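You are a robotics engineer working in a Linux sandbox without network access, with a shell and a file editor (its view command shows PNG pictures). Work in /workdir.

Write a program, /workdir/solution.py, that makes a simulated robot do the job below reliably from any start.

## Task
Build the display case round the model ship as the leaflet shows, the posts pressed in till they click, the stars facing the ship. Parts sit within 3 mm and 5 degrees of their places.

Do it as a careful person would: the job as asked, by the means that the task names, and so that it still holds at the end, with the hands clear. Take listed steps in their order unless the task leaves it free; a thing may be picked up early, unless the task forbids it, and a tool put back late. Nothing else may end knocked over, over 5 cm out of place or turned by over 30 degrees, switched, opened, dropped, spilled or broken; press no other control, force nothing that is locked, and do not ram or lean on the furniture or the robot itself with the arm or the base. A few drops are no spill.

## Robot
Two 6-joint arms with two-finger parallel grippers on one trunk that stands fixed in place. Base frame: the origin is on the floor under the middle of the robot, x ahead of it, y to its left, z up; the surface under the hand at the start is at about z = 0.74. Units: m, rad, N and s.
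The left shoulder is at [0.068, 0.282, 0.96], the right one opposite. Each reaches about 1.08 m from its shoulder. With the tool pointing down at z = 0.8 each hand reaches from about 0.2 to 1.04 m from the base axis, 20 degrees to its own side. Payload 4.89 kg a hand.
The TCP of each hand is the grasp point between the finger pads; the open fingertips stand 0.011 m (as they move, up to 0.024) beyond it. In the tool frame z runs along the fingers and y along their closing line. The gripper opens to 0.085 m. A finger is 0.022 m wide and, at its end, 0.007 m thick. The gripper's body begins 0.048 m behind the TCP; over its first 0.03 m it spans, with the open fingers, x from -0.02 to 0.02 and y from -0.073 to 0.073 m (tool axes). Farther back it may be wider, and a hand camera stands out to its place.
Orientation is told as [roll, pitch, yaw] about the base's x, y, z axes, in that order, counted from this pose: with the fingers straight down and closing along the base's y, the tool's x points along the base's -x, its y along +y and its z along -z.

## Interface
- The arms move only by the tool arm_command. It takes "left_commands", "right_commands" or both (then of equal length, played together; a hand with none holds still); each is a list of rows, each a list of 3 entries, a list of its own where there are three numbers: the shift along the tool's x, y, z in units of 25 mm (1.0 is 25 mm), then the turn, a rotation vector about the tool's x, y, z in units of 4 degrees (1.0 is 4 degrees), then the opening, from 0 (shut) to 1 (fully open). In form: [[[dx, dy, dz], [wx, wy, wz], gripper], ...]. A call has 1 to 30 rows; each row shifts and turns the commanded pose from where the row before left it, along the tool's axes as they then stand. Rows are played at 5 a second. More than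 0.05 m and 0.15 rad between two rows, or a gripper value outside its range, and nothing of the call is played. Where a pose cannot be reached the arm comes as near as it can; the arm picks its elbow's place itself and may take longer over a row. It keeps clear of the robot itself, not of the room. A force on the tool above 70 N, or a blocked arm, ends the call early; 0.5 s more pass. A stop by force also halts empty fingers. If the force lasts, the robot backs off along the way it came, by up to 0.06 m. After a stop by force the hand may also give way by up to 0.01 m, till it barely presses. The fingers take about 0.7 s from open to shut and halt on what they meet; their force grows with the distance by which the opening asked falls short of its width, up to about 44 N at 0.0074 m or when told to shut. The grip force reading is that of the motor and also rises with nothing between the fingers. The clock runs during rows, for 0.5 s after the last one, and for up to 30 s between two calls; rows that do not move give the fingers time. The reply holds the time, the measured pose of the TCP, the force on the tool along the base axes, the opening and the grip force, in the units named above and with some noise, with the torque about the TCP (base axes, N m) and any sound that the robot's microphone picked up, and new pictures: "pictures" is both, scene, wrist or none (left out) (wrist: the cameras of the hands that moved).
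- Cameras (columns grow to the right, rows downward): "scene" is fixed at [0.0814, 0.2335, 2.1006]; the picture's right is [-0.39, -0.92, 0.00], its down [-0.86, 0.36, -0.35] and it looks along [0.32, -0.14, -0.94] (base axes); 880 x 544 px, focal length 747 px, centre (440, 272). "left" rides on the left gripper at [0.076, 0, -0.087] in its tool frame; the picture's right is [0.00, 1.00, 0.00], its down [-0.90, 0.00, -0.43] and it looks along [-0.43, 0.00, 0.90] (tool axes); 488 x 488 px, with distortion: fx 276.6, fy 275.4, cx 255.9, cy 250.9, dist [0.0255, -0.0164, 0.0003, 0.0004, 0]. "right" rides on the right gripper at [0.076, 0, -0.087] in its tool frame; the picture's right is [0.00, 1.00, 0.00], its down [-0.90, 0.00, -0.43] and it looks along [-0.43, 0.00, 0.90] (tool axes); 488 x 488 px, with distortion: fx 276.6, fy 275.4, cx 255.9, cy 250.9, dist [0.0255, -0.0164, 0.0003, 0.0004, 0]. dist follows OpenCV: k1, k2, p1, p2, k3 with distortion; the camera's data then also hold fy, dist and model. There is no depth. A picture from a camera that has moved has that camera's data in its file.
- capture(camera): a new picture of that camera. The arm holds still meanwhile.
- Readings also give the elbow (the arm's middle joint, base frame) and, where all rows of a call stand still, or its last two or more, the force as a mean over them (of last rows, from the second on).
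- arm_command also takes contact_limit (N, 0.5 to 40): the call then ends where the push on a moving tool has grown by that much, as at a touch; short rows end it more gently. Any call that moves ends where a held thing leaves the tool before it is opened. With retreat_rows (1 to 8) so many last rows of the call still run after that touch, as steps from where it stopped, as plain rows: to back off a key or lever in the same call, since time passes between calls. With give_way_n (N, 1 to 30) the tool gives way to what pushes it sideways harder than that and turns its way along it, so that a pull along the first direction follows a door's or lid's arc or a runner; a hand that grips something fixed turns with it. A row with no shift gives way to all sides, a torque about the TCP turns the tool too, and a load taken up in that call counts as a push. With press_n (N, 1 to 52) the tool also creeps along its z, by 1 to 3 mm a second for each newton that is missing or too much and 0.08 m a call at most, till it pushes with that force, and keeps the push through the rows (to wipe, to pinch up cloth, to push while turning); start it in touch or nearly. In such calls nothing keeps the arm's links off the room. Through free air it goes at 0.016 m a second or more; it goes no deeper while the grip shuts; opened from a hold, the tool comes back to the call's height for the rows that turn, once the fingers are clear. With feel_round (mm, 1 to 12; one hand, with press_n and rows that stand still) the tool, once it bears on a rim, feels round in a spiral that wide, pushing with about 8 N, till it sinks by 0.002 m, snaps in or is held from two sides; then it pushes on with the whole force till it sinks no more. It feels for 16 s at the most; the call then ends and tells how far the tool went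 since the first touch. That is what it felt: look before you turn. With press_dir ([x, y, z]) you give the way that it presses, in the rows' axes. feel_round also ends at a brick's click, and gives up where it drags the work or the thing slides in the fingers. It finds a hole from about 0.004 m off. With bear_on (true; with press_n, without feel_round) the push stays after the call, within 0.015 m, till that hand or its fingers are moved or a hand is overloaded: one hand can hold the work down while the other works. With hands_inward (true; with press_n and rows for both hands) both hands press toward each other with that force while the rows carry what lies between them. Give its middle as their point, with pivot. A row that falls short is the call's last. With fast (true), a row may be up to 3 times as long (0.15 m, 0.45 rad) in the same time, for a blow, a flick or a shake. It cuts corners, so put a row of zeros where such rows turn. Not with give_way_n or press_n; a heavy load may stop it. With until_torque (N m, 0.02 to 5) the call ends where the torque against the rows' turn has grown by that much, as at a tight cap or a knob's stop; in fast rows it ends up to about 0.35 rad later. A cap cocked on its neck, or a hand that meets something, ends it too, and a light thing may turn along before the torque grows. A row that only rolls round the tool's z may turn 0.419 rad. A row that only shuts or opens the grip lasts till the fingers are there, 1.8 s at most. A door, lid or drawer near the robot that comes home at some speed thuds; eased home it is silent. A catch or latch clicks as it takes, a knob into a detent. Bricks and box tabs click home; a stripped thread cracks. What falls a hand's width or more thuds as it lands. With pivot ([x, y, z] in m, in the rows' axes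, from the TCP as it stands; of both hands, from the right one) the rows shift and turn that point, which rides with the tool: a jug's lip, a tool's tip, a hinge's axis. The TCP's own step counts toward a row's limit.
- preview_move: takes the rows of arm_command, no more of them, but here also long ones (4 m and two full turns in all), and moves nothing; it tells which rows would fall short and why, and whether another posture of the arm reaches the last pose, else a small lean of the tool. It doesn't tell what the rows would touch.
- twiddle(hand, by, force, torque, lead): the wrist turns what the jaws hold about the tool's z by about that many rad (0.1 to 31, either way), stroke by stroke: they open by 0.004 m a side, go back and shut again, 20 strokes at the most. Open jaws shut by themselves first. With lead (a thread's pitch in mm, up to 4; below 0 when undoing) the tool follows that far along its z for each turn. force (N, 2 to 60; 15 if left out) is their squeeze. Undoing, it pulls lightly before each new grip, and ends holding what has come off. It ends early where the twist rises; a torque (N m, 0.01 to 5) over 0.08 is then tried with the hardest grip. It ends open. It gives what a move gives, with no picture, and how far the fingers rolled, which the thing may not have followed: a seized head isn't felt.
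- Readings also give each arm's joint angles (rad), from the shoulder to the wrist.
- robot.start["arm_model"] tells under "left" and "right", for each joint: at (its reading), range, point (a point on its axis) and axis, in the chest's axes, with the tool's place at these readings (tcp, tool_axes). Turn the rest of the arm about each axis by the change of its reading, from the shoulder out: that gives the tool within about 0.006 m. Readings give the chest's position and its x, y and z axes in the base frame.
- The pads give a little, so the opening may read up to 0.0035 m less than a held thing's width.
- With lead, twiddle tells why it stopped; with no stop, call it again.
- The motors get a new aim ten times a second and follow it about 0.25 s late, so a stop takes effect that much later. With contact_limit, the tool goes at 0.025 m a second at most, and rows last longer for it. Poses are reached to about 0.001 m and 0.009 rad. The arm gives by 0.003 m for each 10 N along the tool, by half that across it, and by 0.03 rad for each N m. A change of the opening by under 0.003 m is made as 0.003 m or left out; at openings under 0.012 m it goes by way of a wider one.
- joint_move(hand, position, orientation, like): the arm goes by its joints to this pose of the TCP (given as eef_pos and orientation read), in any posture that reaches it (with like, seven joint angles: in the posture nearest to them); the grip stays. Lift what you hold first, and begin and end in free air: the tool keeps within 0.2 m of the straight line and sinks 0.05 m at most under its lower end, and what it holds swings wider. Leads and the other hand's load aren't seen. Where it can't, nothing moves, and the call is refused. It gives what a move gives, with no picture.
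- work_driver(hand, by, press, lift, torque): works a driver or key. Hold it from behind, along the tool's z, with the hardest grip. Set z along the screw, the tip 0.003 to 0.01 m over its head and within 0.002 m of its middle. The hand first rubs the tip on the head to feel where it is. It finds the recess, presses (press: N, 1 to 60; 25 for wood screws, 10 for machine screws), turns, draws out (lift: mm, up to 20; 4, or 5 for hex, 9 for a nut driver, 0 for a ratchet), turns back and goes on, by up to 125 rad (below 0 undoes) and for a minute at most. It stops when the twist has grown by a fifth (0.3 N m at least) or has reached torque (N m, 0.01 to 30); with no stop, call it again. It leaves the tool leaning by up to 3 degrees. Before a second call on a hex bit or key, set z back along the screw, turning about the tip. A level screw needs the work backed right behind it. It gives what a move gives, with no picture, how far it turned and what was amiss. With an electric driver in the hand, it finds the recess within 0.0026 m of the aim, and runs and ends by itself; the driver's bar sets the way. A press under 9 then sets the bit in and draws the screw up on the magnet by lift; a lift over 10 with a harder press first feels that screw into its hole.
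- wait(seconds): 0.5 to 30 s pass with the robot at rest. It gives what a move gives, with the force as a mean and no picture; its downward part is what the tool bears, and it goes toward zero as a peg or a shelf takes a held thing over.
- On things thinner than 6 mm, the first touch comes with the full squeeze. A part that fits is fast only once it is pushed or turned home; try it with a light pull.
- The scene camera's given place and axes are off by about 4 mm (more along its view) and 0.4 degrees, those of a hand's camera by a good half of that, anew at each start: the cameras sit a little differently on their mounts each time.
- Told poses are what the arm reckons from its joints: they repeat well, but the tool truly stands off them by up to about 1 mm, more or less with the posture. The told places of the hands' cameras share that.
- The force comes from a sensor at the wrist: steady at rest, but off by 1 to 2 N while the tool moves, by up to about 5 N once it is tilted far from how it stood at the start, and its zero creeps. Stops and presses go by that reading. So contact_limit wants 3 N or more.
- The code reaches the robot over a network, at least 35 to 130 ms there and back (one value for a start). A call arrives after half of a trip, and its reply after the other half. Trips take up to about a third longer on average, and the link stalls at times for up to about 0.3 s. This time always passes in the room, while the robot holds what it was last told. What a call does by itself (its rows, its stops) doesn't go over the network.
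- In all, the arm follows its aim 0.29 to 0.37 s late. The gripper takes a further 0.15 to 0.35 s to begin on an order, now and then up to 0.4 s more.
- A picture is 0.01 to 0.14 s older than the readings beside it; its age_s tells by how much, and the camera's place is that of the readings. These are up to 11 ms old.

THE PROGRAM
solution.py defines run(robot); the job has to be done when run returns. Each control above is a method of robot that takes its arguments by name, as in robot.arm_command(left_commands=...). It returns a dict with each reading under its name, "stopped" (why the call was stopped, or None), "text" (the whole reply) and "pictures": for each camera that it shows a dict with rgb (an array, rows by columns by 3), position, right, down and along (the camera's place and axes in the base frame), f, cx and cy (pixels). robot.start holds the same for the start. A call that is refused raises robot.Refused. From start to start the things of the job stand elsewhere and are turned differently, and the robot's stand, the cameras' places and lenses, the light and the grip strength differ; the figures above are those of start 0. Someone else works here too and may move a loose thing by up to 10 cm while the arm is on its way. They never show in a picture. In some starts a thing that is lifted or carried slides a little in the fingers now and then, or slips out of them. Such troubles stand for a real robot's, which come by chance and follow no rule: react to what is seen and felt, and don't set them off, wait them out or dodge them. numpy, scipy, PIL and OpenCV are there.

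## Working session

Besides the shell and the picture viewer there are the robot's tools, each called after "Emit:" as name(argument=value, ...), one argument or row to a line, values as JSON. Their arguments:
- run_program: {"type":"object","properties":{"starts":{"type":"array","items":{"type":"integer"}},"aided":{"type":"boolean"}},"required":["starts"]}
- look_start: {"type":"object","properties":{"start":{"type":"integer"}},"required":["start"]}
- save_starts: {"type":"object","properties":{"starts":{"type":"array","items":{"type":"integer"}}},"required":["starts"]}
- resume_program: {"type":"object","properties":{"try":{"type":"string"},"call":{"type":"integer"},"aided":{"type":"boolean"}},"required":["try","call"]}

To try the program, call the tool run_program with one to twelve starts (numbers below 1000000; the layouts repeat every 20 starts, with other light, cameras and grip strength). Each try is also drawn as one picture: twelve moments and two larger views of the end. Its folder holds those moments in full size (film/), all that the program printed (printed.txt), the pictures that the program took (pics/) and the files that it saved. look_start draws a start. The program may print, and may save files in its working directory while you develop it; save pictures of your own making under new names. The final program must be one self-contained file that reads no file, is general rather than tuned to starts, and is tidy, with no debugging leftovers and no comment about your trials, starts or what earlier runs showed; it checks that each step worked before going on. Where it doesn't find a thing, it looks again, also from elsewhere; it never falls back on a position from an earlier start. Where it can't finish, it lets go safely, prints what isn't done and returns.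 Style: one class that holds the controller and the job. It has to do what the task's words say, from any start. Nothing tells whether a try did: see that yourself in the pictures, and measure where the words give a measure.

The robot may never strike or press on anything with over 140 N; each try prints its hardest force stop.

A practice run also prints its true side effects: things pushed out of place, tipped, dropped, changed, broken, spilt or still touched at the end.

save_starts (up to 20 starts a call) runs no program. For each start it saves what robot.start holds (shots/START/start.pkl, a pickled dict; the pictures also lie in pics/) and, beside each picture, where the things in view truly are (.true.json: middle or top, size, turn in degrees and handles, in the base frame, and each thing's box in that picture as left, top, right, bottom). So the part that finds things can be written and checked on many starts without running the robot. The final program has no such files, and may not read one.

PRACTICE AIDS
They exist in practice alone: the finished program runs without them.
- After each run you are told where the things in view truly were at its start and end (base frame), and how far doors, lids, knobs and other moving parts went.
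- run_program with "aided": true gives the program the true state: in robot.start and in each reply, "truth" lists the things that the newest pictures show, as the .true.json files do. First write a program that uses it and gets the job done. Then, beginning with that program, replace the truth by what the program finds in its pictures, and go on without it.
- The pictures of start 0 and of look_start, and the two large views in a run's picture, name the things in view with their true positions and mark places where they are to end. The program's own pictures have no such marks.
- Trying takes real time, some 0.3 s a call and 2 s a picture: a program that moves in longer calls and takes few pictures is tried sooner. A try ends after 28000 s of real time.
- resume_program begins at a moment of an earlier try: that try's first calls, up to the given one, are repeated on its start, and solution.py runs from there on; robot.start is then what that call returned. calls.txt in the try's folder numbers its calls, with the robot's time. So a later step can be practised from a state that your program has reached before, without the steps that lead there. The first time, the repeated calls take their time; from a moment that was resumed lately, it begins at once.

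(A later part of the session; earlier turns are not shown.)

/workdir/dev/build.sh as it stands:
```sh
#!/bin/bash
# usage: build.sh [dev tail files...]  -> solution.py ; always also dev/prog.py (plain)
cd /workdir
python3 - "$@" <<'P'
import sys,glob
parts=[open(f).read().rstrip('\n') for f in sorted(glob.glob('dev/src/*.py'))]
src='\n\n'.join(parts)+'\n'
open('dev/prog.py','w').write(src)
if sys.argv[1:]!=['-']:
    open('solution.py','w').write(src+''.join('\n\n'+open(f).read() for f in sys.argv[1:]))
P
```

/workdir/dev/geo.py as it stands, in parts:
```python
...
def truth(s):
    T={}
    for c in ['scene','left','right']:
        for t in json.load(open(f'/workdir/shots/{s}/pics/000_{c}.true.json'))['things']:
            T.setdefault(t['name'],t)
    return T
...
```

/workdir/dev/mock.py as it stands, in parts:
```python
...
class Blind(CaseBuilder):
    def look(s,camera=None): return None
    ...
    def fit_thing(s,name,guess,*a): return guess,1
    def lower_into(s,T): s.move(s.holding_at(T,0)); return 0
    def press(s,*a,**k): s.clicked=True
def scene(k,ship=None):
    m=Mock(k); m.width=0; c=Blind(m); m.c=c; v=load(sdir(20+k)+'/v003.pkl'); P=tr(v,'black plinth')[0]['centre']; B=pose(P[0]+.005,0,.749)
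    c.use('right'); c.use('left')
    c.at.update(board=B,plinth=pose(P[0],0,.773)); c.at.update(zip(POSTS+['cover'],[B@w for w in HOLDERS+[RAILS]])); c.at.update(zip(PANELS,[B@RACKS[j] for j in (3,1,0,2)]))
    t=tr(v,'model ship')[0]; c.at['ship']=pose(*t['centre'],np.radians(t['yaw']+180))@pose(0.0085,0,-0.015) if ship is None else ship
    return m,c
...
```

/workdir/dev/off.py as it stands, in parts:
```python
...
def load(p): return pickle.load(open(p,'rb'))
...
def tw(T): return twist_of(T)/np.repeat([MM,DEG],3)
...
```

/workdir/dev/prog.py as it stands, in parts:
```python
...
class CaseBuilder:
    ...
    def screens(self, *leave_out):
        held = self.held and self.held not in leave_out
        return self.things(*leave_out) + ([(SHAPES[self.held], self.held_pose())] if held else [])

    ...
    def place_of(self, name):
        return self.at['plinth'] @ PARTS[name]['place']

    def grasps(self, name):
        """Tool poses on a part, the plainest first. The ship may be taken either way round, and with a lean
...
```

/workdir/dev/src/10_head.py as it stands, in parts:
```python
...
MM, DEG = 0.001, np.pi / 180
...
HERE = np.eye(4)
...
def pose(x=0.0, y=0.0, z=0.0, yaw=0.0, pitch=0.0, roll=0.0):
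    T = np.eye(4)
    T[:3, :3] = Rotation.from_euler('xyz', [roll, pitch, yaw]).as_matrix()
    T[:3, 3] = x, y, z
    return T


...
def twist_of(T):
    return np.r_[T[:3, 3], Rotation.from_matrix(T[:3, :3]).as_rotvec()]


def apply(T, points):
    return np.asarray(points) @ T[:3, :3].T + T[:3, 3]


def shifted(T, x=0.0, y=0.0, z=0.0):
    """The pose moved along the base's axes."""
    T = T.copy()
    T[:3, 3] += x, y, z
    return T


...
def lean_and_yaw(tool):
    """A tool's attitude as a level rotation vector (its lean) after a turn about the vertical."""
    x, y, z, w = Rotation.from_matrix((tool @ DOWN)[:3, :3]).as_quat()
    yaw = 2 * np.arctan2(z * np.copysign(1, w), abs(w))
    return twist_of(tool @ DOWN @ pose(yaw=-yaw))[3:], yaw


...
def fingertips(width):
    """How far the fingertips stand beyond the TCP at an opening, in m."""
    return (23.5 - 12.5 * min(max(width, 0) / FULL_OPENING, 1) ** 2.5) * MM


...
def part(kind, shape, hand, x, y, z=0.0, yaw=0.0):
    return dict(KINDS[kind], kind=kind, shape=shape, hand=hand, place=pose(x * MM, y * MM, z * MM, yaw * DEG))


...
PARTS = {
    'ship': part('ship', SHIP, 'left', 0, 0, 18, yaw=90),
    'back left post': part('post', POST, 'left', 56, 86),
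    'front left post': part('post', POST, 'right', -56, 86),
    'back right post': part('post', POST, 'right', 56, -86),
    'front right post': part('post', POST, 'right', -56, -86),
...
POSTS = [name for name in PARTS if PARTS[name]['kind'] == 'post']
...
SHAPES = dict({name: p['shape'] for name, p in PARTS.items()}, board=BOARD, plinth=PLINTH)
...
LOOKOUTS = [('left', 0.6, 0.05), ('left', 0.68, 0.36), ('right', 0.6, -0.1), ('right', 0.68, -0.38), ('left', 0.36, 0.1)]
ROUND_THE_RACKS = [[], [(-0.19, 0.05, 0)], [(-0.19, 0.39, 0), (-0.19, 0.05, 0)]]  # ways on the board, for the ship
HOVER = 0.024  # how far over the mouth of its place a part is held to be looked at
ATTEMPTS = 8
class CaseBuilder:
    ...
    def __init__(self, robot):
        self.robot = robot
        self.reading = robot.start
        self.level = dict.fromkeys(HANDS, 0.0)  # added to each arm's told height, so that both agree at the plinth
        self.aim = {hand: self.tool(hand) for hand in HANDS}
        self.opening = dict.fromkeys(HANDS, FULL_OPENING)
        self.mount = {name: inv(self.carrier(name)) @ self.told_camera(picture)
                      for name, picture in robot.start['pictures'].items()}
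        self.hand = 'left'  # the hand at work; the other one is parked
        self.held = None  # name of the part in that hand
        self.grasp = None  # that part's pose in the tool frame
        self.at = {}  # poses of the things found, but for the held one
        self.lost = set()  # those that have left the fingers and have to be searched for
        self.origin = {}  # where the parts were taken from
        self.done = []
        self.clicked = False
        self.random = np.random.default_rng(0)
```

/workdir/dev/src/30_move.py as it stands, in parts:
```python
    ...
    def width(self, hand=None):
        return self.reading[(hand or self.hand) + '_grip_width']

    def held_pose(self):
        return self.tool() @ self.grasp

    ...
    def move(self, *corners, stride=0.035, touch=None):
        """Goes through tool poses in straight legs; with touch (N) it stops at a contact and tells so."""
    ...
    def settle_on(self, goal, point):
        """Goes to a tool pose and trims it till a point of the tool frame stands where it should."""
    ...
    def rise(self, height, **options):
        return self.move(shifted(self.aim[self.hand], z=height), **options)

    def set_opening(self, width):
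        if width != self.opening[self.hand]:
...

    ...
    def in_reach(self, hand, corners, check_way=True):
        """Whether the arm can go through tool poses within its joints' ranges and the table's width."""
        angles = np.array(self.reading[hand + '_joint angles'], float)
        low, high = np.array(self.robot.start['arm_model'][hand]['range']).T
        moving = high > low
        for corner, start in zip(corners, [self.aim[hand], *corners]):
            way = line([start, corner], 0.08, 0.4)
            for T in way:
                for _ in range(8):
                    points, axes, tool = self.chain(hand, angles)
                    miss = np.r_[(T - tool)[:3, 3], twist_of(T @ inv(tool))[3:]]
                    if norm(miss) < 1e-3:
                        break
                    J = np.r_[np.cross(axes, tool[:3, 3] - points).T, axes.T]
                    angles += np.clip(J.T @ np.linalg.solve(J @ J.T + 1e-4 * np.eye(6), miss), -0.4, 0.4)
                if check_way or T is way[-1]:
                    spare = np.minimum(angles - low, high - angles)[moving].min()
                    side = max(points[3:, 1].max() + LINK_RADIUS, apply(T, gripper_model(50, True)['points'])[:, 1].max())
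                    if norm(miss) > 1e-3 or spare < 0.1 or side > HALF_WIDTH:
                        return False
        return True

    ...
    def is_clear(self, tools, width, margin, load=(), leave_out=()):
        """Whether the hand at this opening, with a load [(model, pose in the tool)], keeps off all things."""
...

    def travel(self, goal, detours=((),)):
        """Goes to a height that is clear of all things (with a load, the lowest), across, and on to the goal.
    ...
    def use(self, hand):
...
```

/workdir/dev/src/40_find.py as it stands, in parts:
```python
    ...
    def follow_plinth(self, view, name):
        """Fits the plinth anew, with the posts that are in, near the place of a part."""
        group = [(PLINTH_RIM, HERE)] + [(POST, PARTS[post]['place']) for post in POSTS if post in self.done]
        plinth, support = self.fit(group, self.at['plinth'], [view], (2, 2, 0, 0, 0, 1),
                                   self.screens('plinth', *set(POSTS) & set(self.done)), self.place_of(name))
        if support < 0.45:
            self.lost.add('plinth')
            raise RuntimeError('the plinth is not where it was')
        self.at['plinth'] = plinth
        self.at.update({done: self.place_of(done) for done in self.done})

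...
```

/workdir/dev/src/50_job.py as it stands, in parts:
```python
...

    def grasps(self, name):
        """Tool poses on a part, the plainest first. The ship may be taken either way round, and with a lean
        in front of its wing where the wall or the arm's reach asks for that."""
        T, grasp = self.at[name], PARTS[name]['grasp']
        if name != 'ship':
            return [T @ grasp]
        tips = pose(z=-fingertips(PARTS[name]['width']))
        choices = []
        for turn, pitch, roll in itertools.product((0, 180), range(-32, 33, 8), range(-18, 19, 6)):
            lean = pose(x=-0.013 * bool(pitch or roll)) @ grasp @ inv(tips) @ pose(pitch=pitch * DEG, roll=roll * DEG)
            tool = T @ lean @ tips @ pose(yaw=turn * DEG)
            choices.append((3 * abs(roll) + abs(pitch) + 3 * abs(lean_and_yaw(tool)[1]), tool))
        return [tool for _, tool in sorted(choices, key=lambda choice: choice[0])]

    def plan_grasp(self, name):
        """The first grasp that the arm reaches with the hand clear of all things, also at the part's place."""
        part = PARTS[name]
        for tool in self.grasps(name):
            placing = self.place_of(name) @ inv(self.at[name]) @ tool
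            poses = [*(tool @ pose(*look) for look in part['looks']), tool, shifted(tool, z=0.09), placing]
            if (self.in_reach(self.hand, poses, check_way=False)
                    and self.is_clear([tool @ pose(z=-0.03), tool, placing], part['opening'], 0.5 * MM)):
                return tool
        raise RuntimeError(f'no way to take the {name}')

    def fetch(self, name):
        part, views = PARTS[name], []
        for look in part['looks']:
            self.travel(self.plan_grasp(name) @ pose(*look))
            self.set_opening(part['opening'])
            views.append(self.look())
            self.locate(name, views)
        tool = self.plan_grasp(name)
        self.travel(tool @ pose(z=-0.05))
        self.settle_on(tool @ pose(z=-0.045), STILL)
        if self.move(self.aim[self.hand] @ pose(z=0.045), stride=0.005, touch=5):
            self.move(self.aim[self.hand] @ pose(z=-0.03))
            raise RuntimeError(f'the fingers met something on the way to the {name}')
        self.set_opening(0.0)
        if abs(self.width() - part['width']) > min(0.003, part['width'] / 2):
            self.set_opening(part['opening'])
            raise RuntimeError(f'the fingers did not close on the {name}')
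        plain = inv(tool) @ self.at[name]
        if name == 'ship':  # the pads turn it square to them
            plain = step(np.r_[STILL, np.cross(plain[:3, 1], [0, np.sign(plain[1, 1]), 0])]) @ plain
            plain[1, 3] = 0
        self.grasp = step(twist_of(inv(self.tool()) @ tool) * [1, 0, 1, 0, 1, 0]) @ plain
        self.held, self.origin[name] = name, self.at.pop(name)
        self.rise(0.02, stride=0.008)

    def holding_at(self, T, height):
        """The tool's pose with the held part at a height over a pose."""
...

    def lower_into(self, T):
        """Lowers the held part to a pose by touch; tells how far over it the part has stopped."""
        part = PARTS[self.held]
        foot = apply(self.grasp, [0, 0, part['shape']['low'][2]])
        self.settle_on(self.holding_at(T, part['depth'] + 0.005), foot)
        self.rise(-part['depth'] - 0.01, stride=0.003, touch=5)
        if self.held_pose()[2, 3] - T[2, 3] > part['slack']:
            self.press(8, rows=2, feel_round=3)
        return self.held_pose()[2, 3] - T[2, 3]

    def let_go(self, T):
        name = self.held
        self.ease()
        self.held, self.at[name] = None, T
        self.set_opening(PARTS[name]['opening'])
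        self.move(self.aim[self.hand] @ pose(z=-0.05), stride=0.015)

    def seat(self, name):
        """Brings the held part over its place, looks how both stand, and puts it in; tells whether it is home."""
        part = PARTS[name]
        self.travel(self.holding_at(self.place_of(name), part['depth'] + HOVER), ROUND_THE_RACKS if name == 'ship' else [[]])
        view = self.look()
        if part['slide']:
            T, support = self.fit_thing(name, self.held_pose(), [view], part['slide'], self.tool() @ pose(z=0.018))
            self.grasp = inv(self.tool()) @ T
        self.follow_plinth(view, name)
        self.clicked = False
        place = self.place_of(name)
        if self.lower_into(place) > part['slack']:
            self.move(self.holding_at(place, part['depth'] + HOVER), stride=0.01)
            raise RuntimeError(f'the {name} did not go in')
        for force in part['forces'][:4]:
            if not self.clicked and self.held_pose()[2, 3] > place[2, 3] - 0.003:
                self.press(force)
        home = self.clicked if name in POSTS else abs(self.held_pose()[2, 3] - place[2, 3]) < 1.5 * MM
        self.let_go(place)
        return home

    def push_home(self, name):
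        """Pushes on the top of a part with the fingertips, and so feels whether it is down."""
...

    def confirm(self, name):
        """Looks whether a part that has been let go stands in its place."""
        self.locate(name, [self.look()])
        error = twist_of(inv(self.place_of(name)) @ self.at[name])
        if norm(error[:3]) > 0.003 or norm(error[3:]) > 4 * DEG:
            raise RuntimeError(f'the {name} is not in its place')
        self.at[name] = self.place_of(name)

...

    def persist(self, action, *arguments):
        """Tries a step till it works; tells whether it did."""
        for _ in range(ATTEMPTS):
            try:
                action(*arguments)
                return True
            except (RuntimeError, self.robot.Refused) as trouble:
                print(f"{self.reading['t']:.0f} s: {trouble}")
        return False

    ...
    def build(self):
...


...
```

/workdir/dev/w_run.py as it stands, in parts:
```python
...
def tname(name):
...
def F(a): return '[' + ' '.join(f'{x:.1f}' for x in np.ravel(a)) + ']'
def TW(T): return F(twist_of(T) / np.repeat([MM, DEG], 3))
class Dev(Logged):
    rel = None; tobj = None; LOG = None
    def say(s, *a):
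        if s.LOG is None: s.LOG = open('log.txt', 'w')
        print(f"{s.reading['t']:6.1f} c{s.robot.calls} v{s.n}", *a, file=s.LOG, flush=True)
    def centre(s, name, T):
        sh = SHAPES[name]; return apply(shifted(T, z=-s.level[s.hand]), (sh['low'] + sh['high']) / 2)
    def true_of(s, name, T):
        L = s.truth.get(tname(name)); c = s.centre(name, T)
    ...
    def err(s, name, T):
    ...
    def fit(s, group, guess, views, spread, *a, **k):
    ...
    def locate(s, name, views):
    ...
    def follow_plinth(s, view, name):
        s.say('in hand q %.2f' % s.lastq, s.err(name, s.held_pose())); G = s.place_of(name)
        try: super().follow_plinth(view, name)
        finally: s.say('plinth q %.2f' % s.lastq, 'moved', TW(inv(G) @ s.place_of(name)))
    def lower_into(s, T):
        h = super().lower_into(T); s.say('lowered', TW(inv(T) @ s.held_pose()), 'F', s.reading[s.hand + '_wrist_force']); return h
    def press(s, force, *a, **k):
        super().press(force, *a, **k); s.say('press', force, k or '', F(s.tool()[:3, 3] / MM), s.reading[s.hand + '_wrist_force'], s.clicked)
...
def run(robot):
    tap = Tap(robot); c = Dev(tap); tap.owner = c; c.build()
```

```bash
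cd /workdir; cut -c1-170 runs/011_start45/log.txt; grep -c . runs/011_start41/log.txt; head -5 runs/011_start52/log.txt
```

```text
   0.0 c0 v0 == survey
  35.4 c17 v8 calibrated right q 0.99 level [0.5] plinth [722.1 -0.1 772.0] mount [0.3 1.1 2.6 -0.1 0.1 0.0]
  68.2 c30 v13 calibrated left q 0.99 level [-0.1] plinth [723.0 -0.0 772.6] mount [0.9 1.3 1.7 -0.4 0.2 0.1]
  78.1 c34 v15 panels [(75, 0), (-75, 0), (-25, 0), (25, 0)]
  78.1 c34 v15 == install ship
  89.9 c37 v16 locate ship q 0.88 moved [1.7 5.6 0.1 0.2 0.2 1.4] err [-0.8 0.2 -0.9] yaw -0.6 tilt 0.2/0
  93.2 c39 v17 locate ship q 0.91 moved [-0.0 0.0 0.0 -0.0 0.1 -0.0] err [-0.8 0.2 -0.8] yaw -0.6 tilt 0.3/0
 106.1 c47 v17 fetched ship w [15.9] F 31.5 lean [13.0 -9.2] yaw [55.3] err [-0.3 0.1 -0.8] yaw 0.2 tilt 0.3/0
 116.0 c50 v18 in hand q 0.88 err [0.5 0.2 -0.5] yaw 0.4 tilt 0.3/0
 116.0 c50 v18 plinth q 0.95 moved [0.0 -0.0 0.0 0.0 0.0 -0.1]
 119.7 c52 v18 lowered [0.0 -0.0 0.3 -0.1 0.2 -0.4] F [0.4, -0.4, 1.4]
 121.3 c53 v18 press 8  [723.0 -6.4 827.9] [-1.4, -0.3, 8.4] False
 121.3 c53 v18 let go [0.1 -0.1 0.3 -0.1 0.2 -0.4]
 126.9 c57 v19 locate ship q 0.89 moved [0.3 0.2 0.5 0.2 0.3 -0.6] err [-0.2 0.0 -0.4] yaw 0.2 tilt 0.3/0
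 126.9 c57 v19 == install back left post
 134.9 c60 v20 locate back left post q 0.92 moved [0.1 0.0 0.0 -0.1 -0.0 0.2] err [0.0 -0.2 0.6] yaw 0.1 tilt 0.1/0
 147.2 c68 v20 fetched back left post w [15.9] F 31.3 lean [0.2 0.1] yaw [0.1] err [0.4 0.6 -0.1] yaw 0.1 tilt 0.2/0
 151.2 c69 v20   **SLIDE back left post [-0.4 0.9 2.3 0.0] z [889.9] {}
 152.4 c70 v21 in hand q 0.83 err [-0.0 -0.2 -0.4] yaw -0.0 tilt 0.2/0
 152.4 c70 v21 plinth q 0.96 moved [-0.1 -0.1 0.0 0.0 0.0 0.1]
 156.2 c72 v21 lowered [0.5 0.1 1.5 0.2 0.0 0.2] F [0.2, -0.1, 0.5]
 157.8 c73 v21 press 8  [779.1 85.4 856.4] [-1.7, 0.5, 8.1] False
 159.3 c74 v21 press 14  [779.1 85.3 856.3] [-2.4, 0.4, 13.7] False
 160.9 c75 v21   heard snap None tcp [779.2 85.4 855.0]
 160.9 c75 v21 press 20  [779.2 85.4 855.0] [-4.5, 1.9, 19.5] True
 160.9 c75 v21 let go [0.9 -0.1 0.0 0.1 -0.1 0.2]
 166.7 c79 v22 locate back left post q 0.84 moved [0.7 -0.2 0.0 -0.0 -0.1 0.8] err [-0.2 0.6 -0.4] yaw 0.7 tilt 0.1/0
 166.7 c79 v22 == install front left post
 178.2 c83 v23 locate front left post q 0.85 moved [-0.7 0.1 0.0 -0.0 -0.0 -0.0] err [-0.8 -0.2 0.0] yaw -0.1 tilt 0.0/0
 188.1 c89 v23 fetched front left post w [15.9] F 31.0 lean [0.2 -0.1] yaw [-0.1] err [-0.8 0.3 -0.4] yaw -0.1 tilt 0.2/0
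 192.6 c91 v24 in hand q 0.82 err [-1.3 -0.4 -0.4] yaw -0.1 tilt 0.2/0
 192.6 c91 v24 plinth q 0.96 moved [0.1 0.0 0.0 0.0 0.0 -0.2]
 198.7 c95 v24 lowered [0.1 0.1 1.5 0.4 -0.0 -0.0] F [0.8, 0.2, 1.0]
 200.3 c96 v24 press 8  [667.9 85.8 854.2] [-0.2, -0.8, 6.5] False
 201.9 c97 v24 press 14  [668.0 86.0 854.1] [-1.8, -1.4, 14.4] False
 203.5 c98 v24 press 20  [668.6 85.9 853.9] [-1.4, -1.7, 19.3] False
 205.1 c99 v24   heard snap None tcp [668.5 85.7 852.4]
 205.1 c99 v24 press 26  [668.5 85.7 852.4] [-4.7, -2.5, 23.4] True
 205.1 c99 v24 let go [1.3 -0.2 -0.4 0.2 -0.4 -0.2]
 210.8 c103 v25 locate front left post q 0.84 moved [1.4 -0.3 -0.7 -0.0 0.1 -0.3] err [-0.3 -0.3 -1.7] yaw 0.3 tilt 0.1/0
 210.8 c103 v25 == install back right post
 215.9 c105 v26 locate back right post q 0.86 moved [-0.0 0.8 0.2 0.3 -0.2 1.1] err [-0.3 0.4 0.2] yaw 1.0 tilt 0.3/0
 228.0 c113 v26 fetched back right post w [15.9] F 30.9 lean [-0.2 -0.2] yaw [1.1] err [-0.2 -0.2 19.5] yaw 0.1 tilt 0.3/0
 232.3 c115 v27 in hand q 0.47 err [0.6 0.5 16.8] yaw 0.5 tilt 0.2/0
 232.3 c115 v27 plinth q 0.91 moved [-0.2 -0.1 0.0 0.0 0.0 -0.3]
 252.4 c118 v27 press 8 {'rows': 2, 'feel_round': 3} [776.0 -88.7 873.6] [3.5, 1.1, 6.8] False
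 252.4 c118 v27 lowered [-0.8 -2.1 17.8 -0.1 -0.7 -0.1] F [3.5, 1.1, 6.8]
 254.0 c119 v27 !! the back right post did not go in
 254.0 c119 v27 == install back right post
 256.8 c121 v28 in hand q 0.54 err [-1.1 0.2 4.0] yaw 0.3 tilt 0.7/1
 256.8 c121 v28 plinth q 0.89 moved [-1.6 -1.0 0.0 0.0 0.0 -0.5]
 279.8 c126 v28   **SLIDE back right post [-1.3 -1.1 -2.3 1.5] z [872.6] {'press_n': 8, 'press_dir': [-0.011999712002073594, -1.3552527156068805e-20, 0.999928000863996], 
 279.8 c126 v28 press 8 {'rows': 2, 'feel_round': 3} [776.0 -85.8 872.6] [-0.3, -3.6, 7.6] False
 279.8 c126 v28 lowered [-1.3 1.2 4.8 -0.4 0.6 -0.3] F [-0.3, -3.6, 7.6]
 281.4 c127 v28 press 8  [775.9 -85.7 872.5] [-0.1, -3.7, 7.5] False
 283.0 c128 v28 press 14  [776.0 -85.1 872.4] [-0.9, -4.2, 12.9] False
 284.6 c129 v28   heard snap None tcp [776.8 -85.0 871.1]
 284.6 c129 v28   **SLIDE back right post [1.8 0.8 -0.5 -1.9] z [871.1] {'press_n': 20, 'press_dir': [-0.011999712002073592, 0.008999230517015896, 0.9998875040533154]}
 284.6 c129 v28 press 20  [776.8 -85.0 871.1] [-0.2, -1.6, 17.7] True
 284.6 c129 v28 let go [-0.5 2.6 3.3 -0.0 0.6 0.0]
 290.2 c133 v29 locate back right post q 0.92 moved [-0.9 3.3 0.5 0.2 -0.3 0.7] err [-0.7 0.4 -0.5] yaw 0.7 tilt 0.4/0
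 290.2 c133 v29 !! the back right post is not in its place
 290.2 c133 v29 == install back right post
 293.1 c135 v30 locate back right post q 0.85 moved [-0.3 -0.6 0.4 -0.1 -0.1 -1.8] err [-1.0 -0.1 -0.0] yaw -1.1 tilt 0.3/0
 306.1 c143 v30 fetched back right post w [16.5] F 31.2 lean [0.3 -0.2] yaw [-1.9] err [-4.6 0.4 0.9] yaw 0.1 tilt 0.4/8
 308.9 c145 v31 in hand q 0.40 err [-5.0 0.8 2.5] yaw 0.2 tilt 0.6/9
 308.9 c145 v31 plinth q 0.43 moved [0.0 0.0 0.0 0.0 0.0 -0.0]
 308.9 c145 v31 !! the plinth is not where it was
 308.9 c145 v31 == install back right post
 310.8 c146 v31   **SLIDE back right post [-1.8 -0.7 0.0 1.8] z [949.5] {}
 312.6 c147 v31   heard thud None tcp [775.9 -86.4 950.0]
 312.6 c147 v31   **SLIDE back right post [-23.5 -8.4 94.3 -10.0] z [950.0] {}
 313.8 c149 v33 !! the plinth is lost
 313.8 c149 v33 == install back right post
 316.7 c152 v35 !! the plinth is lost
 316.7 c152 v35 == install back right post
 319.6 c155 v37 !! the plinth is lost
 319.6 c155 v37 == install back right post
 322.5 c158 v39 !! the plinth is lost
 322.5 c158 v39 == install back right post
 325.4 c161 v41 !! the plinth is lost
 325.4 c161 v41 == withdraw
 330.1 c162 v41   **SLIDE back right post [-354.6 274.3 79.9 0.4] z [1028.8] {}
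116
   0.0 c0 v0 == survey
  32.4 c17 v8 calibrated right q 0.97 level [-4.2] plinth [772.8 0.8 773.6] mount [-1.2 -0.7 -1.7 -0.2 -0.2 -0.1]
  64.0 c30 v13 calibrated left q 0.99 level [-2.8] plinth [772.5 -0.6 772.2] mount [-1.0 1.4 -2.3 -0.2 -0.2 -0.0]
  73.4 c34 v15 panels [(75, 0), (-75, 0), (-25, 0), (25, 0)]
  73.4 c34 v15 == install ship
```

```bash
cd /workdir; for s in 41 51; do grep -v -e "press" -e "==" -e fetched -e heard runs/011_start$s/log.txt | cut -d' ' -f2- | sed -E 's/^ *[0-9.]+ c[0-9]+ //; s/^ *c[0-9]+ //' | awk '/locate/{n++; if(n%2==0 && n>2 || n==2) next} {print}' | cut -c1-125 | grep -v "plinth q"; done | head -75
```

```text
v8 calibrated right q 0.97 level [1.7] plinth [772.8 -0.1 772.5] mount [1.6 -2.8 1.3 -0.1 0.1 0.0]
v13 calibrated left q 0.99 level [1.7] plinth [772.9 -0.5 772.5] mount [-0.6 -1.8 -1.0 -0.0 0.1 0.0]
v15 panels [(75, 0), (-25, 0), (-75, 0), (25, 0)]
v16 locate ship q 0.91 moved [0.7 0.7 1.7 0.7 0.3 3.9] err [0.5 -0.7 0.7] yaw -0.0 tilt 0.7/0
v18 in hand q 0.88 err [-0.0 -0.4 -1.2] yaw 0.4 tilt 0.3/1
v18 lowered [0.1 0.0 0.6 -0.1 -0.3 0.3] F [0.4, -0.3, 1.1]
v18 let go [-0.0 -0.0 0.5 -0.1 -0.2 0.3]
v19 locate ship q 0.83 moved [0.1 0.4 0.8 0.3 0.3 -0.2] err [-0.2 -0.3 -0.3] yaw -0.1 tilt 0.4/0
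v21 in hand q 0.80 err [0.6 -0.1 0.5] yaw -0.3 tilt 0.5/0
v21 lowered [0.4 0.1 1.0 -0.4 0.2 -0.4] F [0.0, -0.3, 0.8]
v21 let go [2.3 -0.0 0.8 -0.3 -0.2 -0.4]
v22 locate back left post q 0.79 moved [0.1 0.7 0.0 0.4 0.3 -0.4] err [0.3 0.0 -0.5] yaw 0.8 tilt 0.5/0
v24 in hand q 0.81 err [-0.1 -0.5 0.4] yaw -0.3 tilt 0.1/0
v24 lowered [0.6 -0.0 1.3 0.0 0.0 -0.2] F [0.0, -0.3, 0.7]
v24 let go [0.6 -0.0 0.1 0.0 -0.2 -0.2]
v25 locate front left post q 0.79 moved [0.5 0.1 0.0 0.1 0.1 -0.1] err [0.3 -0.2 -0.5] yaw -0.2 tilt 0.1/0
v27 in hand q 0.84 err [0.1 0.2 0.6] yaw -0.3 tilt 0.3/0
v27 lowered [-0.1 -0.1 1.4 -0.1 -0.4 -0.2] F [-0.3, -0.2, 0.2]
v27 let go [1.0 0.1 0.2 -0.0 -0.7 -0.1]
v28 locate back right post q 0.86 moved [0.3 0.1 0.0 0.0 0.1 -0.1] err [0.2 0.2 -0.5] yaw -0.2 tilt 0.1/0
v30 in hand q 0.86 err [0.4 -0.3 -0.2] yaw 0.3 tilt 0.2/0
v30 lowered [0.2 -0.2 1.0 0.1 0.1 0.3] F [0.1, -0.5, 0.6]
v30 let go [0.5 -0.4 -0.2 -0.1 0.3 0.2]
v31 locate front right post q 0.76 moved [0.6 -0.3 0.1 0.1 0.1 -0.2] err [-0.2 0.1 -0.4] yaw -0.2 tilt 0.1/0
v33 in hand q 0.72 err [-0.2 -0.5 -0.8] yaw -0.5 tilt 0.2/0
v33 lowered [0.1 -0.4 -0.2 -0.1 -0.2 0.3] F [0.1, -0.4, 0.6]
v33 let go [0.1 -0.4 -0.2 -0.1 -0.2 0.3]
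v34 locate starry panel q 0.87 moved [0.1 1.3 0.0 -0.0 0.1 0.1] err [-0.4 1.4 -0.5] yaw 0.2 tilt 0.1/0
v36 in hand q 0.72 err [0.2 0.0 -0.2] yaw -0.2 tilt 0.2/0
v36 lowered [-0.1 0.0 -0.4 -0.1 0.0 -0.3] F [-0.1, 0.0, 1.6]
v36 let go [-0.1 -0.1 -0.4 -0.1 0.0 -0.2]
v37 locate right panel q 0.74 moved [-0.2 0.6 -0.0 -0.0 0.3 -0.0] err [0.1 -0.4 -0.5] yaw 0.1 tilt 0.3/0
v39 in hand q 0.81 err [0.1 -0.2 -0.6] yaw 0.5 tilt 0.2/0
v39 lowered [0.2 -0.1 0.2 0.1 0.1 0.3] F [0.3, 0.0, 1.0]
v39 let go [0.3 -0.3 0.2 0.0 0.0 0.3]
v40 locate left panel q 0.77 moved [0.2 0.5 0.0 -0.0 0.1 -0.1] err [-0.1 -0.3 -0.5] yaw 0.1 tilt 0.1/0
v42 in hand q 0.91 err [-0.4 -0.1 -1.1] yaw 0.1 tilt 0.3/0
v42 lowered [0.0 -0.3 -0.1 -0.1 -0.1 0.0] F [0.8, 0.2, 0.6]
v42 let go [0.0 -0.3 -0.1 -0.1 -0.1 0.0]
v43 locate front panel q 0.79 moved [0.5 1.8 -0.1 0.0 -0.1 0.3] err [0.1 1.5 -0.6] yaw 0.3 tilt 0.1/0
v45 in hand q 0.68 err [-0.2 -0.2 0.0] yaw -0.2 tilt 0.2/0
v45 lowered [-0.2 0.4 1.2 0.0 0.1 -0.2] F [-0.8, -0.6, 0.6]
v45 let go [-0.2 0.4 1.2 0.0 0.1 -0.2]
v46 locate cover q 0.71 moved [0.0 -0.1 0.8 0.5 -0.4 0.0] err [-0.6 -0.2 -0.0] yaw 0.0 tilt 0.6/0
v8 calibrated right q 0.99 level [3.2] plinth [774.3 0.1 773.5] mount [1.3 0.1 -2.0 0.2 0.1 0.0]
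v13 calibrated left q 0.99 level [4.1] plinth [772.8 -0.0 772.6] mount [1.9 -4.9 0.9 0.1 0.3 0.0]
v15 panels [(75, 0), (-25, 0), (-75, 0), (25, 0)]
v16 locate ship q 0.95 moved [-6.1 -2.6 -0.2 0.1 0.2 -6.8] err [-0.4 -0.6 -1.2] yaw 0.2 tilt 0.2/0
v18 in hand q 0.88 err [0.1 -0.3 -1.0] yaw 0.0 tilt 0.4/0
v18 lowered [0.1 -0.2 0.1 0.0 0.2 -0.5] F [0.7, 0.9, 0.5]
v18 let go [0.1 -0.2 0.2 -0.0 -0.1 -0.5]
v19 locate ship q 0.91 moved [0.1 -0.1 0.4 -0.1 0.1 -0.7] err [-0.1 -0.4 -0.6] yaw 0.0 tilt 0.2/0
v21 in hand q 0.86 err [-0.4 -0.4 0.6] yaw -0.2 tilt 0.2/0
v21 lowered [0.2 0.1 1.9 0.2 0.0 0.1] F [0.1, 0.1, 0.8]
v21 let go [0.5 -0.2 0.6 0.1 -0.3 0.3]
v22 locate back left post q 0.85 moved [0.5 0.1 0.0 0.3 0.2 0.0] err [0.3 -0.5 -0.4] yaw -0.3 tilt 0.4/0
v24 in hand q 0.74 err [1.1 -0.2 1.6] yaw 0.1 tilt 0.3/0
v24 lowered [0.3 0.1 1.5 0.1 0.2 -0.5] F [-0.5, -0.2, 0.7]
v24 let go [-0.0 0.2 0.2 0.1 0.2 -0.5]
v25 locate front left post q 0.83 moved [0.3 0.4 -0.4 0.4 0.3 -0.5] err [1.0 0.5 0.1] yaw 0.1 tilt 0.5/0
v27 in hand q 0.76 err [1.5 -0.0 1.0] yaw -0.4 tilt 0.4/0
v27 lowered [0.2 -0.0 1.7 -0.3 -0.1 0.1] F [-0.2, -0.3, 1.4]
v27 let go [0.6 0.3 0.2 -0.1 -0.3 0.1]
v28 locate back right post q 0.80 moved [0.7 0.1 0.1 0.1 0.1 -0.1] err [1.8 -0.2 0.6] yaw -0.6 tilt 0.1/0
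v30 in hand q 0.72 err [1.2 -0.1 1.4] yaw -0.5 tilt 0.2/0
v30 lowered [-1.0 -0.4 1.5 -0.9 0.0 -1.1] F [-2.2, -5.3, 8.9]
v30 let go [-0.4 2.6 0.2 0.1 -0.2 -0.1]
v31 locate front right post q 0.84 moved [-0.8 2.6 -0.4 -0.1 -0.0 0.7] err [1.9 -0.1 0.1] yaw 1.2 tilt 0.1/0
v33 in hand q 0.71 err [0.2 -0.3 -0.7] yaw -0.5 tilt 0.4/0
v33 lowered [0.3 -0.0 -0.1 0.1 0.0 0.0] F [0.2, -0.1, 0.6]
v33 let go [0.3 -0.0 -0.1 0.1 0.0 0.0]
v34 locate starry panel q 0.95 moved [0.2 1.9 -0.0 0.1 -0.2 -0.3] err [-0.5 2.2 -0.4] yaw -0.6 tilt 0.2/0
v36 in hand q 0.75 err [-0.2 -0.1 -1.1] yaw -0.3 tilt 0.2/0
v36 lowered [0.1 0.3 0.0 0.0 -0.1 -0.1] F [0.1, -0.1, 0.9]
v36 let go [-0.0 -0.0 0.0 -0.1 -0.1 -0.1]
```

```bash
cd /workdir/dev; python3 - <<'EOF'
p='src/30_move.py'; s=open(p).read()
s=s.replace('''                    angles += np.clip(J.T @ np.linalg.solve(J @ J.T + 1e-4 * np.eye(6), miss), -0.4, 0.4)
''','''                    change = J.T @ np.linalg.solve(J @ J.T + 1e-4 * np.eye(6), miss)
                    angles = np.clip(angles + change / max(1, np.abs(change).max() / 0.4), low, high)
''')
open(p,'w').write(s)
EOF
./build.sh -; python3 - <<'EOF'
from mock import *
m,c=scene(12); d=load('/workdir/runs/011_start52/v015.pkl')
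for dx in (-0.01,0,0.01,0.03):
  for dy in (0,0.01,0.03):
    m,c=scene(12); c.at['ship']=shifted(c.at['ship'],dx,dy); part=PARTS['ship']; o=[]
    for tool in c.grasps('ship'):
        placing=c.place_of('ship')@inv(c.at['ship'])@tool
        a=[c.in_reach('left',[T],False) for T in (tool@pose(z=-.11),tool,shifted(tool,z=.09),placing)]+[c.is_clear([T],part['opening'],0.0005) for T in (tool,placing)]
        o.append(a)
    o=np.array(o); print(dx,dy,o.sum(0),o.all(1).sum(),o[:,1:].all(1).sum(),o[:,[1,3,4,5]].all(1).sum())
EOF
```

```text
-0.01 0 [ 15  19  19 106  82 126] 3 4 4
-0.01 0.01 [ 15  15  15 106  82 126] 3 4 4
-0.01 0.03 [ 14   9   9 106  82 126] 1 2 2
0 0 [ 14  18  18 106  82 126] 2 3 3
0 0.01 [ 15  13  13 106  82 126] 3 4 4
0 0.03 [ 14   9   9 106  82 126] 1 2 2
0.01 0 [ 12  17  14 106  82 126] 0 0 3
0.01 0.01 [ 12  13   9 106  82 126] 0 0 4
0.01 0.03 [ 11   9   7 106  82 126] 0 0 2
0.03 0 [ 12  12  12 106  82 126] 0 0 0
0.03 0.01 [ 12   9   9 106  82 126] 0 0 0
0.03 0.03 [ 10   7   7 106  82 126] 0 0 0
```

```bash
cd /workdir/dev; python3 - <<'EOF'
p='src/10_head.py'; s=open(p).read()
s=s.replace('''ROUND_THE_RACKS = [[], [(-0.19, 0.05, 0)], [(-0.19, 0.39, 0), (-0.19, 0.05, 0)]]  # ways on the board, for the ship
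''','''FORECOURT = pose(-0.2, 0.02)  # on the board: the ship is carried low to here, round the racks
ROUND_THE_RACKS = [[], [(-0.2, 0.39, 0)], [(0, 0.45, 0), (-0.2, 0.39, 0)]]
''')
s=s.replace("HOVER = 0.024","HOVER = 0.025")
s=s.replace("        self.clicked = False\n","        self.misses = 0  # how often the held part has failed to go in\n        self.clicked = False\n")
open(p,'w').write(s)

p='src/50_job.py'; s=open(p).read()
a=s.index('    def grasps('); b=s.index('    def fetch(')
s=s[:a]+'''    def grasps(self, name):
        """Tool poses on a part, the plainest first. The ship may be taken either way round, and farther forward
        and with a lean where the wall or the arm's reach asks for that."""
        T, grasp = self.at[name], PARTS[name]['grasp']
        if name != 'ship':
            return [T @ grasp]
        tips = pose(z=fingertips(PARTS[name]['width']))
        choices = []
        for (x, z), turn, pitch, roll in itertools.product(((0, 0), (-13, 0), (-13, 3), (-28, -6)), (0, 180),
                                                           range(-40, 41, 8), range(-24, 25, 6)):
            tool = (T @ pose(x * MM, 0, z * MM) @ grasp @ tips @ pose(pitch=pitch * DEG, roll=roll * DEG) @ inv(tips)
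                    @ pose(yaw=turn * DEG))
            choices.append((3 * abs(roll) + abs(pitch) + abs(x) / 4 + abs(z) + 3 * abs(lean_and_yaw(tool)[1]), tool))
        return [tool for _, tool in sorted(choices, key=lambda choice: choice[0])]

    def plan_grasp(self, name):
        """The first grasp that the arm reaches with the hand clear of all things, also at the part's place."""
        part = PARTS[name]
        for tool in self.grasps(name):
            placing = self.place_of(name) @ inv(self.at[name]) @ tool
            poses = [tool, shifted(tool, z=0.04), *(tool @ pose(*look) for look in part['looks']), placing]
            if (self.is_clear([tool, tool @ pose(z=-0.02), placing], part['opening'], 0.5 * MM)
                    and self.in_reach(self.hand, poses, check_way=False)):
                return tool
        raise RuntimeError(f'no way to take the {name}')

'''+s[b:]
s=s.replace("if abs(self.width() - part['width']) > min(0.003, part['width'] / 2):","if not 0.6 < self.width() / part['width'] < 1.6:")
s=s.replace("        self.held, self.origin[name] = name, self.at.pop(name)\n","        self.held, self.origin[name], self.misses = name, self.at.pop(name), 0\n")
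a=s.index('    def lower_into('); b=s.index('    def let_go(')
s=s[:a]+'''    def follow_load(self, view):
        """Fits the held part anew; it may have slid in the fingers."""
        name, pads = self.held, self.tool() @ pose(z=0.018)
        if PARTS[name]['slide']:
            fits = [self.fit_thing(name, shifted(self.held_pose(), z=-drop * MM), [view], PARTS[name]['slide'], pads)
                    for drop in range(-6, 31, 3)]
            T, support = max(fits, key=lambda fit: fit[1])
            if support > 0.5:
                self.grasp = inv(self.tool()) @ T

    def lower_into(self, T):
        """Lowers the held part into a pose by touch; if it stops short, feels round or lifts it again."""
        part = PARTS[self.held]
        foot = apply(self.grasp, [0, 0, part['shape']['low'][2]])
        self.settle_on(self.holding_at(T, part['depth'] + 0.005), foot)
        self.rise(-part['depth'] - 0.01, stride=0.003, touch=5)
        if self.held_pose()[2, 3] - T[2, 3] > part['slack'] and self.misses:
            self.press(8, rows=2, feel_round=3)
        if self.held_pose()[2, 3] - T[2, 3] > part['slack']:
            self.misses += 1
            self.rise(part['depth'] + 0.01, stride=0.01)
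            raise RuntimeError(f'the {self.held} did not go in')

'''+s[b:]
a=s.index("        self.travel(self.holding_at(self.place_of(name)"); b=s.index("        for force in part['forces'][:4]")
s=s[:a]+'''        if name == 'ship' and norm((self.held_pose() - self.at['plinth'])[:2, 3]) > 0.25:
            forecourt = shifted(self.place_of(name), *(self.at['board'] @ FORECOURT - self.place_of(name))[:3, 3])
            self.travel(self.holding_at(forecourt, 0.025), ROUND_THE_RACKS)
        self.travel(self.holding_at(self.place_of(name), part['depth'] + HOVER))
        view = self.look()
        self.follow_load(view)
        self.follow_plinth(view, name)
        self.clicked = False
        place = self.place_of(name)
        self.lower_into(place)
'''+s[b:]
a=s.index('    def confirm('); b=s.index('    def persist(')
s=s[:a]+'''    def is_in(self, name):
        """Whether a part has gone into its place, though maybe not yet all the way down."""
        error = twist_of(inv(self.place_of(name)) @ self.at[name])
        return norm(error[:2]) < 0.004 and abs(error[2]) < PARTS[name]['slack'] and norm(error[3:]) < 5 * DEG

    def install(self, name):
        for lost in sorted(self.lost):
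            self.find_again(lost)
        self.use(PARTS[name]['hand'])
        if not self.held and not self.is_in(name):
            self.fetch(name)
        if not (self.held and self.seat(name)):
            self.push_home(name)
        view = self.look()
        self.follow_plinth(view, name)
        if not self.clicked:
            self.locate(name, [view])
            if not self.is_in(name):
                raise RuntimeError(f'the {name} is not in its place')
        self.at[name] = self.place_of(name)
        self.done.append(name)

'''+s[b:]
open(p,'w').write(s)

p='src/40_find.py'; s=open(p).read()
s=s.replace("self.screens('plinth', *set(POSTS) & set(self.done))","self.screens('plinth', *(post for post in POSTS if post in self.done))")
open(p,'w').write(s)

p='w_run.py'; s=open(p).read()
s=s.replace('''        s.say('in hand q %.2f' % s.lastq, s.err(name, s.held_pose())); G = s.place_of(name)
''','''        G = s.place_of(name)
''')
s=s.replace('''    def lower_into(s, T):
        h = super().lower_into(T); s.say('lowered', TW(inv(T) @ s.held_pose()), 'F', s.reading[s.hand + '_wrist_force']); return h
''','''    def follow_load(s, view):
        G = s.grasp; super().follow_load(view)
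        s.say('in hand q %.2f' % s.support([(SHAPES[s.held], HERE)], s.held_pose(), [view], s.screens(s.held)), 'slid', F((s.grasp - G)[:3, 3] / MM), s.err(s.held, s.held_pose()))
    def lower_into(s, T):
        super().lower_into(T); s.say('lowered', TW(inv(T) @ s.held_pose()), 'F', s.reading[s.hand + '_wrist_force'])
    def find_again(s, name):
        if name in PARTS:
            s.robot.wait(seconds=1); s.say('LOST', name, [(t['centre'], t['yaw'], t['tilt']) for t in s.truth[tname(name)]])
        if name != 'ship': raise Stop()
        super().find_again(name)
''')
s=s.replace("class Dev(Logged):","class Stop(Exception): pass\nclass Dev(Logged):")
s=s.replace("c = Dev(tap); tap.owner = c; c.build()","c = Dev(tap); tap.owner = c\n    try: c.build()\n    except Stop: c.rise(0.03); c.set_opening(0.085); c.look(); c.look('scene')")
open(p,'w').write(s)
p='mock.py'; s=open(p).read()
s=s.replace("def lower_into(s,T): s.move(s.holding_at(T,0)); return 0","def lower_into(s,T): s.move(s.holding_at(T,0))\n    def follow_load(s,v): pass")
open(p,'w').write(s)
EOF
./build.sh dev/w_log.py dev/w_run.py; python3 mock.py | cut -c1-90; python3 - <<'EOF'
from mock import *
import time
for dx,dy in ((0.01,0),(0.03,0.0),(0.03,0.03),(0,0.06),(0.07,0)):
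    m,c=scene(12); c.at['ship']=shifted(c.at['ship'],dx,dy); t=time.time()
    try: c.install('ship'); print(dx,dy,'ok',tw(c.grasp).round(),time.time()-t)
    except RuntimeError as e: print(dx,dy,e,time.time()-t)
EOF
```

```text
0 [0.514 0.368] lean [0. 0.] yaw 3 10 rows 717 ik 0.0001 4.1s
1 [0.662 0.339] lean [0. 0.] yaw 82 10 rows 751 ik 0.0001 3.9s
2 [0.521 0.019] lean [0. 0.] yaw -21 10 rows 726 ik 0.0001 3.8s
3 [0.639 0.436] lean [0. 0.] yaw -24 1 rows 99 ik 0.0001 1.1s
4 [0.826 0.412] lean [0. 0.] yaw -78 1 rows 111 ik 0.0001 1.3s
5 [0.891 0.457] lean [ 7. -4.] yaw 56 1 rows 112 ik 0.0001 1.6s
6 [0.636 0.307] lean [0. 0.] yaw -28 1 rows 103 ik 0.0000 1.0s
7 [0.628 0.098] lean [0. 0.] yaw 46 1 rows 81 ik 0.0001 0.8s
8 [0.68  0.422] lean [0. 0.] yaw 69 1 rows 111 ik 0.0000 1.3s
9 [0.69  0.381] lean [0. 0.] yaw -13 1 rows 99 ik 0.0000 1.0s
10 [0.718 0.362] lean [0. 0.] yaw -19 1 rows 100 ik 0.0001 1.1s
11 [0.764 0.501] lean [15.  6.] yaw -67 1 rows 109 ik 0.0001 2.3s
12 [0.962 0.467] lean [12. -1.] yaw -4 1 rows 118 ik 0.0001 9.0s
13 [0.685 0.358] lean [0. 0.] yaw 61 1 rows 100 ik 0.0000 1.2s
14 [0.448 0.233] lean [0. 0.] yaw -61 1 rows 105 ik 0.0001 1.0s
15 [0.664 0.436] lean [0. 0.] yaw -77 1 rows 106 ik 0.0000 1.1s
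16 [0.753 0.396] lean [0. 0.] yaw 9 1 rows 102 ik 0.0001 1.1s
17 [0.603 0.455] lean [  1. -16.] yaw 5 1 rows 98 ik 0.0001 1.7s
18 [0.728 0.384] lean [0. 0.] yaw -20 1 rows 99 ik 0.0001 1.0s
19 [0.688 0.439] lean [0. 0.] yaw -48 1 rows 102 ik 0.0000 1.1s
0.01 0 ok [  15.    0.   39. -179.   -0.   13.] 8.193070411682129
0.03 0.0 ok [  15.    0.   39. -179.   -0.   13.] 10.346415758132935
0.03 0.03 ok [  15.    0.   38. -179.   -0.   13.] 15.701058626174927
0 0.06 ok [  13.    0.   40. -179.   -0.   -0.] 18.14996910095215
0.07 0 ok [  18.    0.   37. -178.   -0.   25.] 12.479739665985107
```

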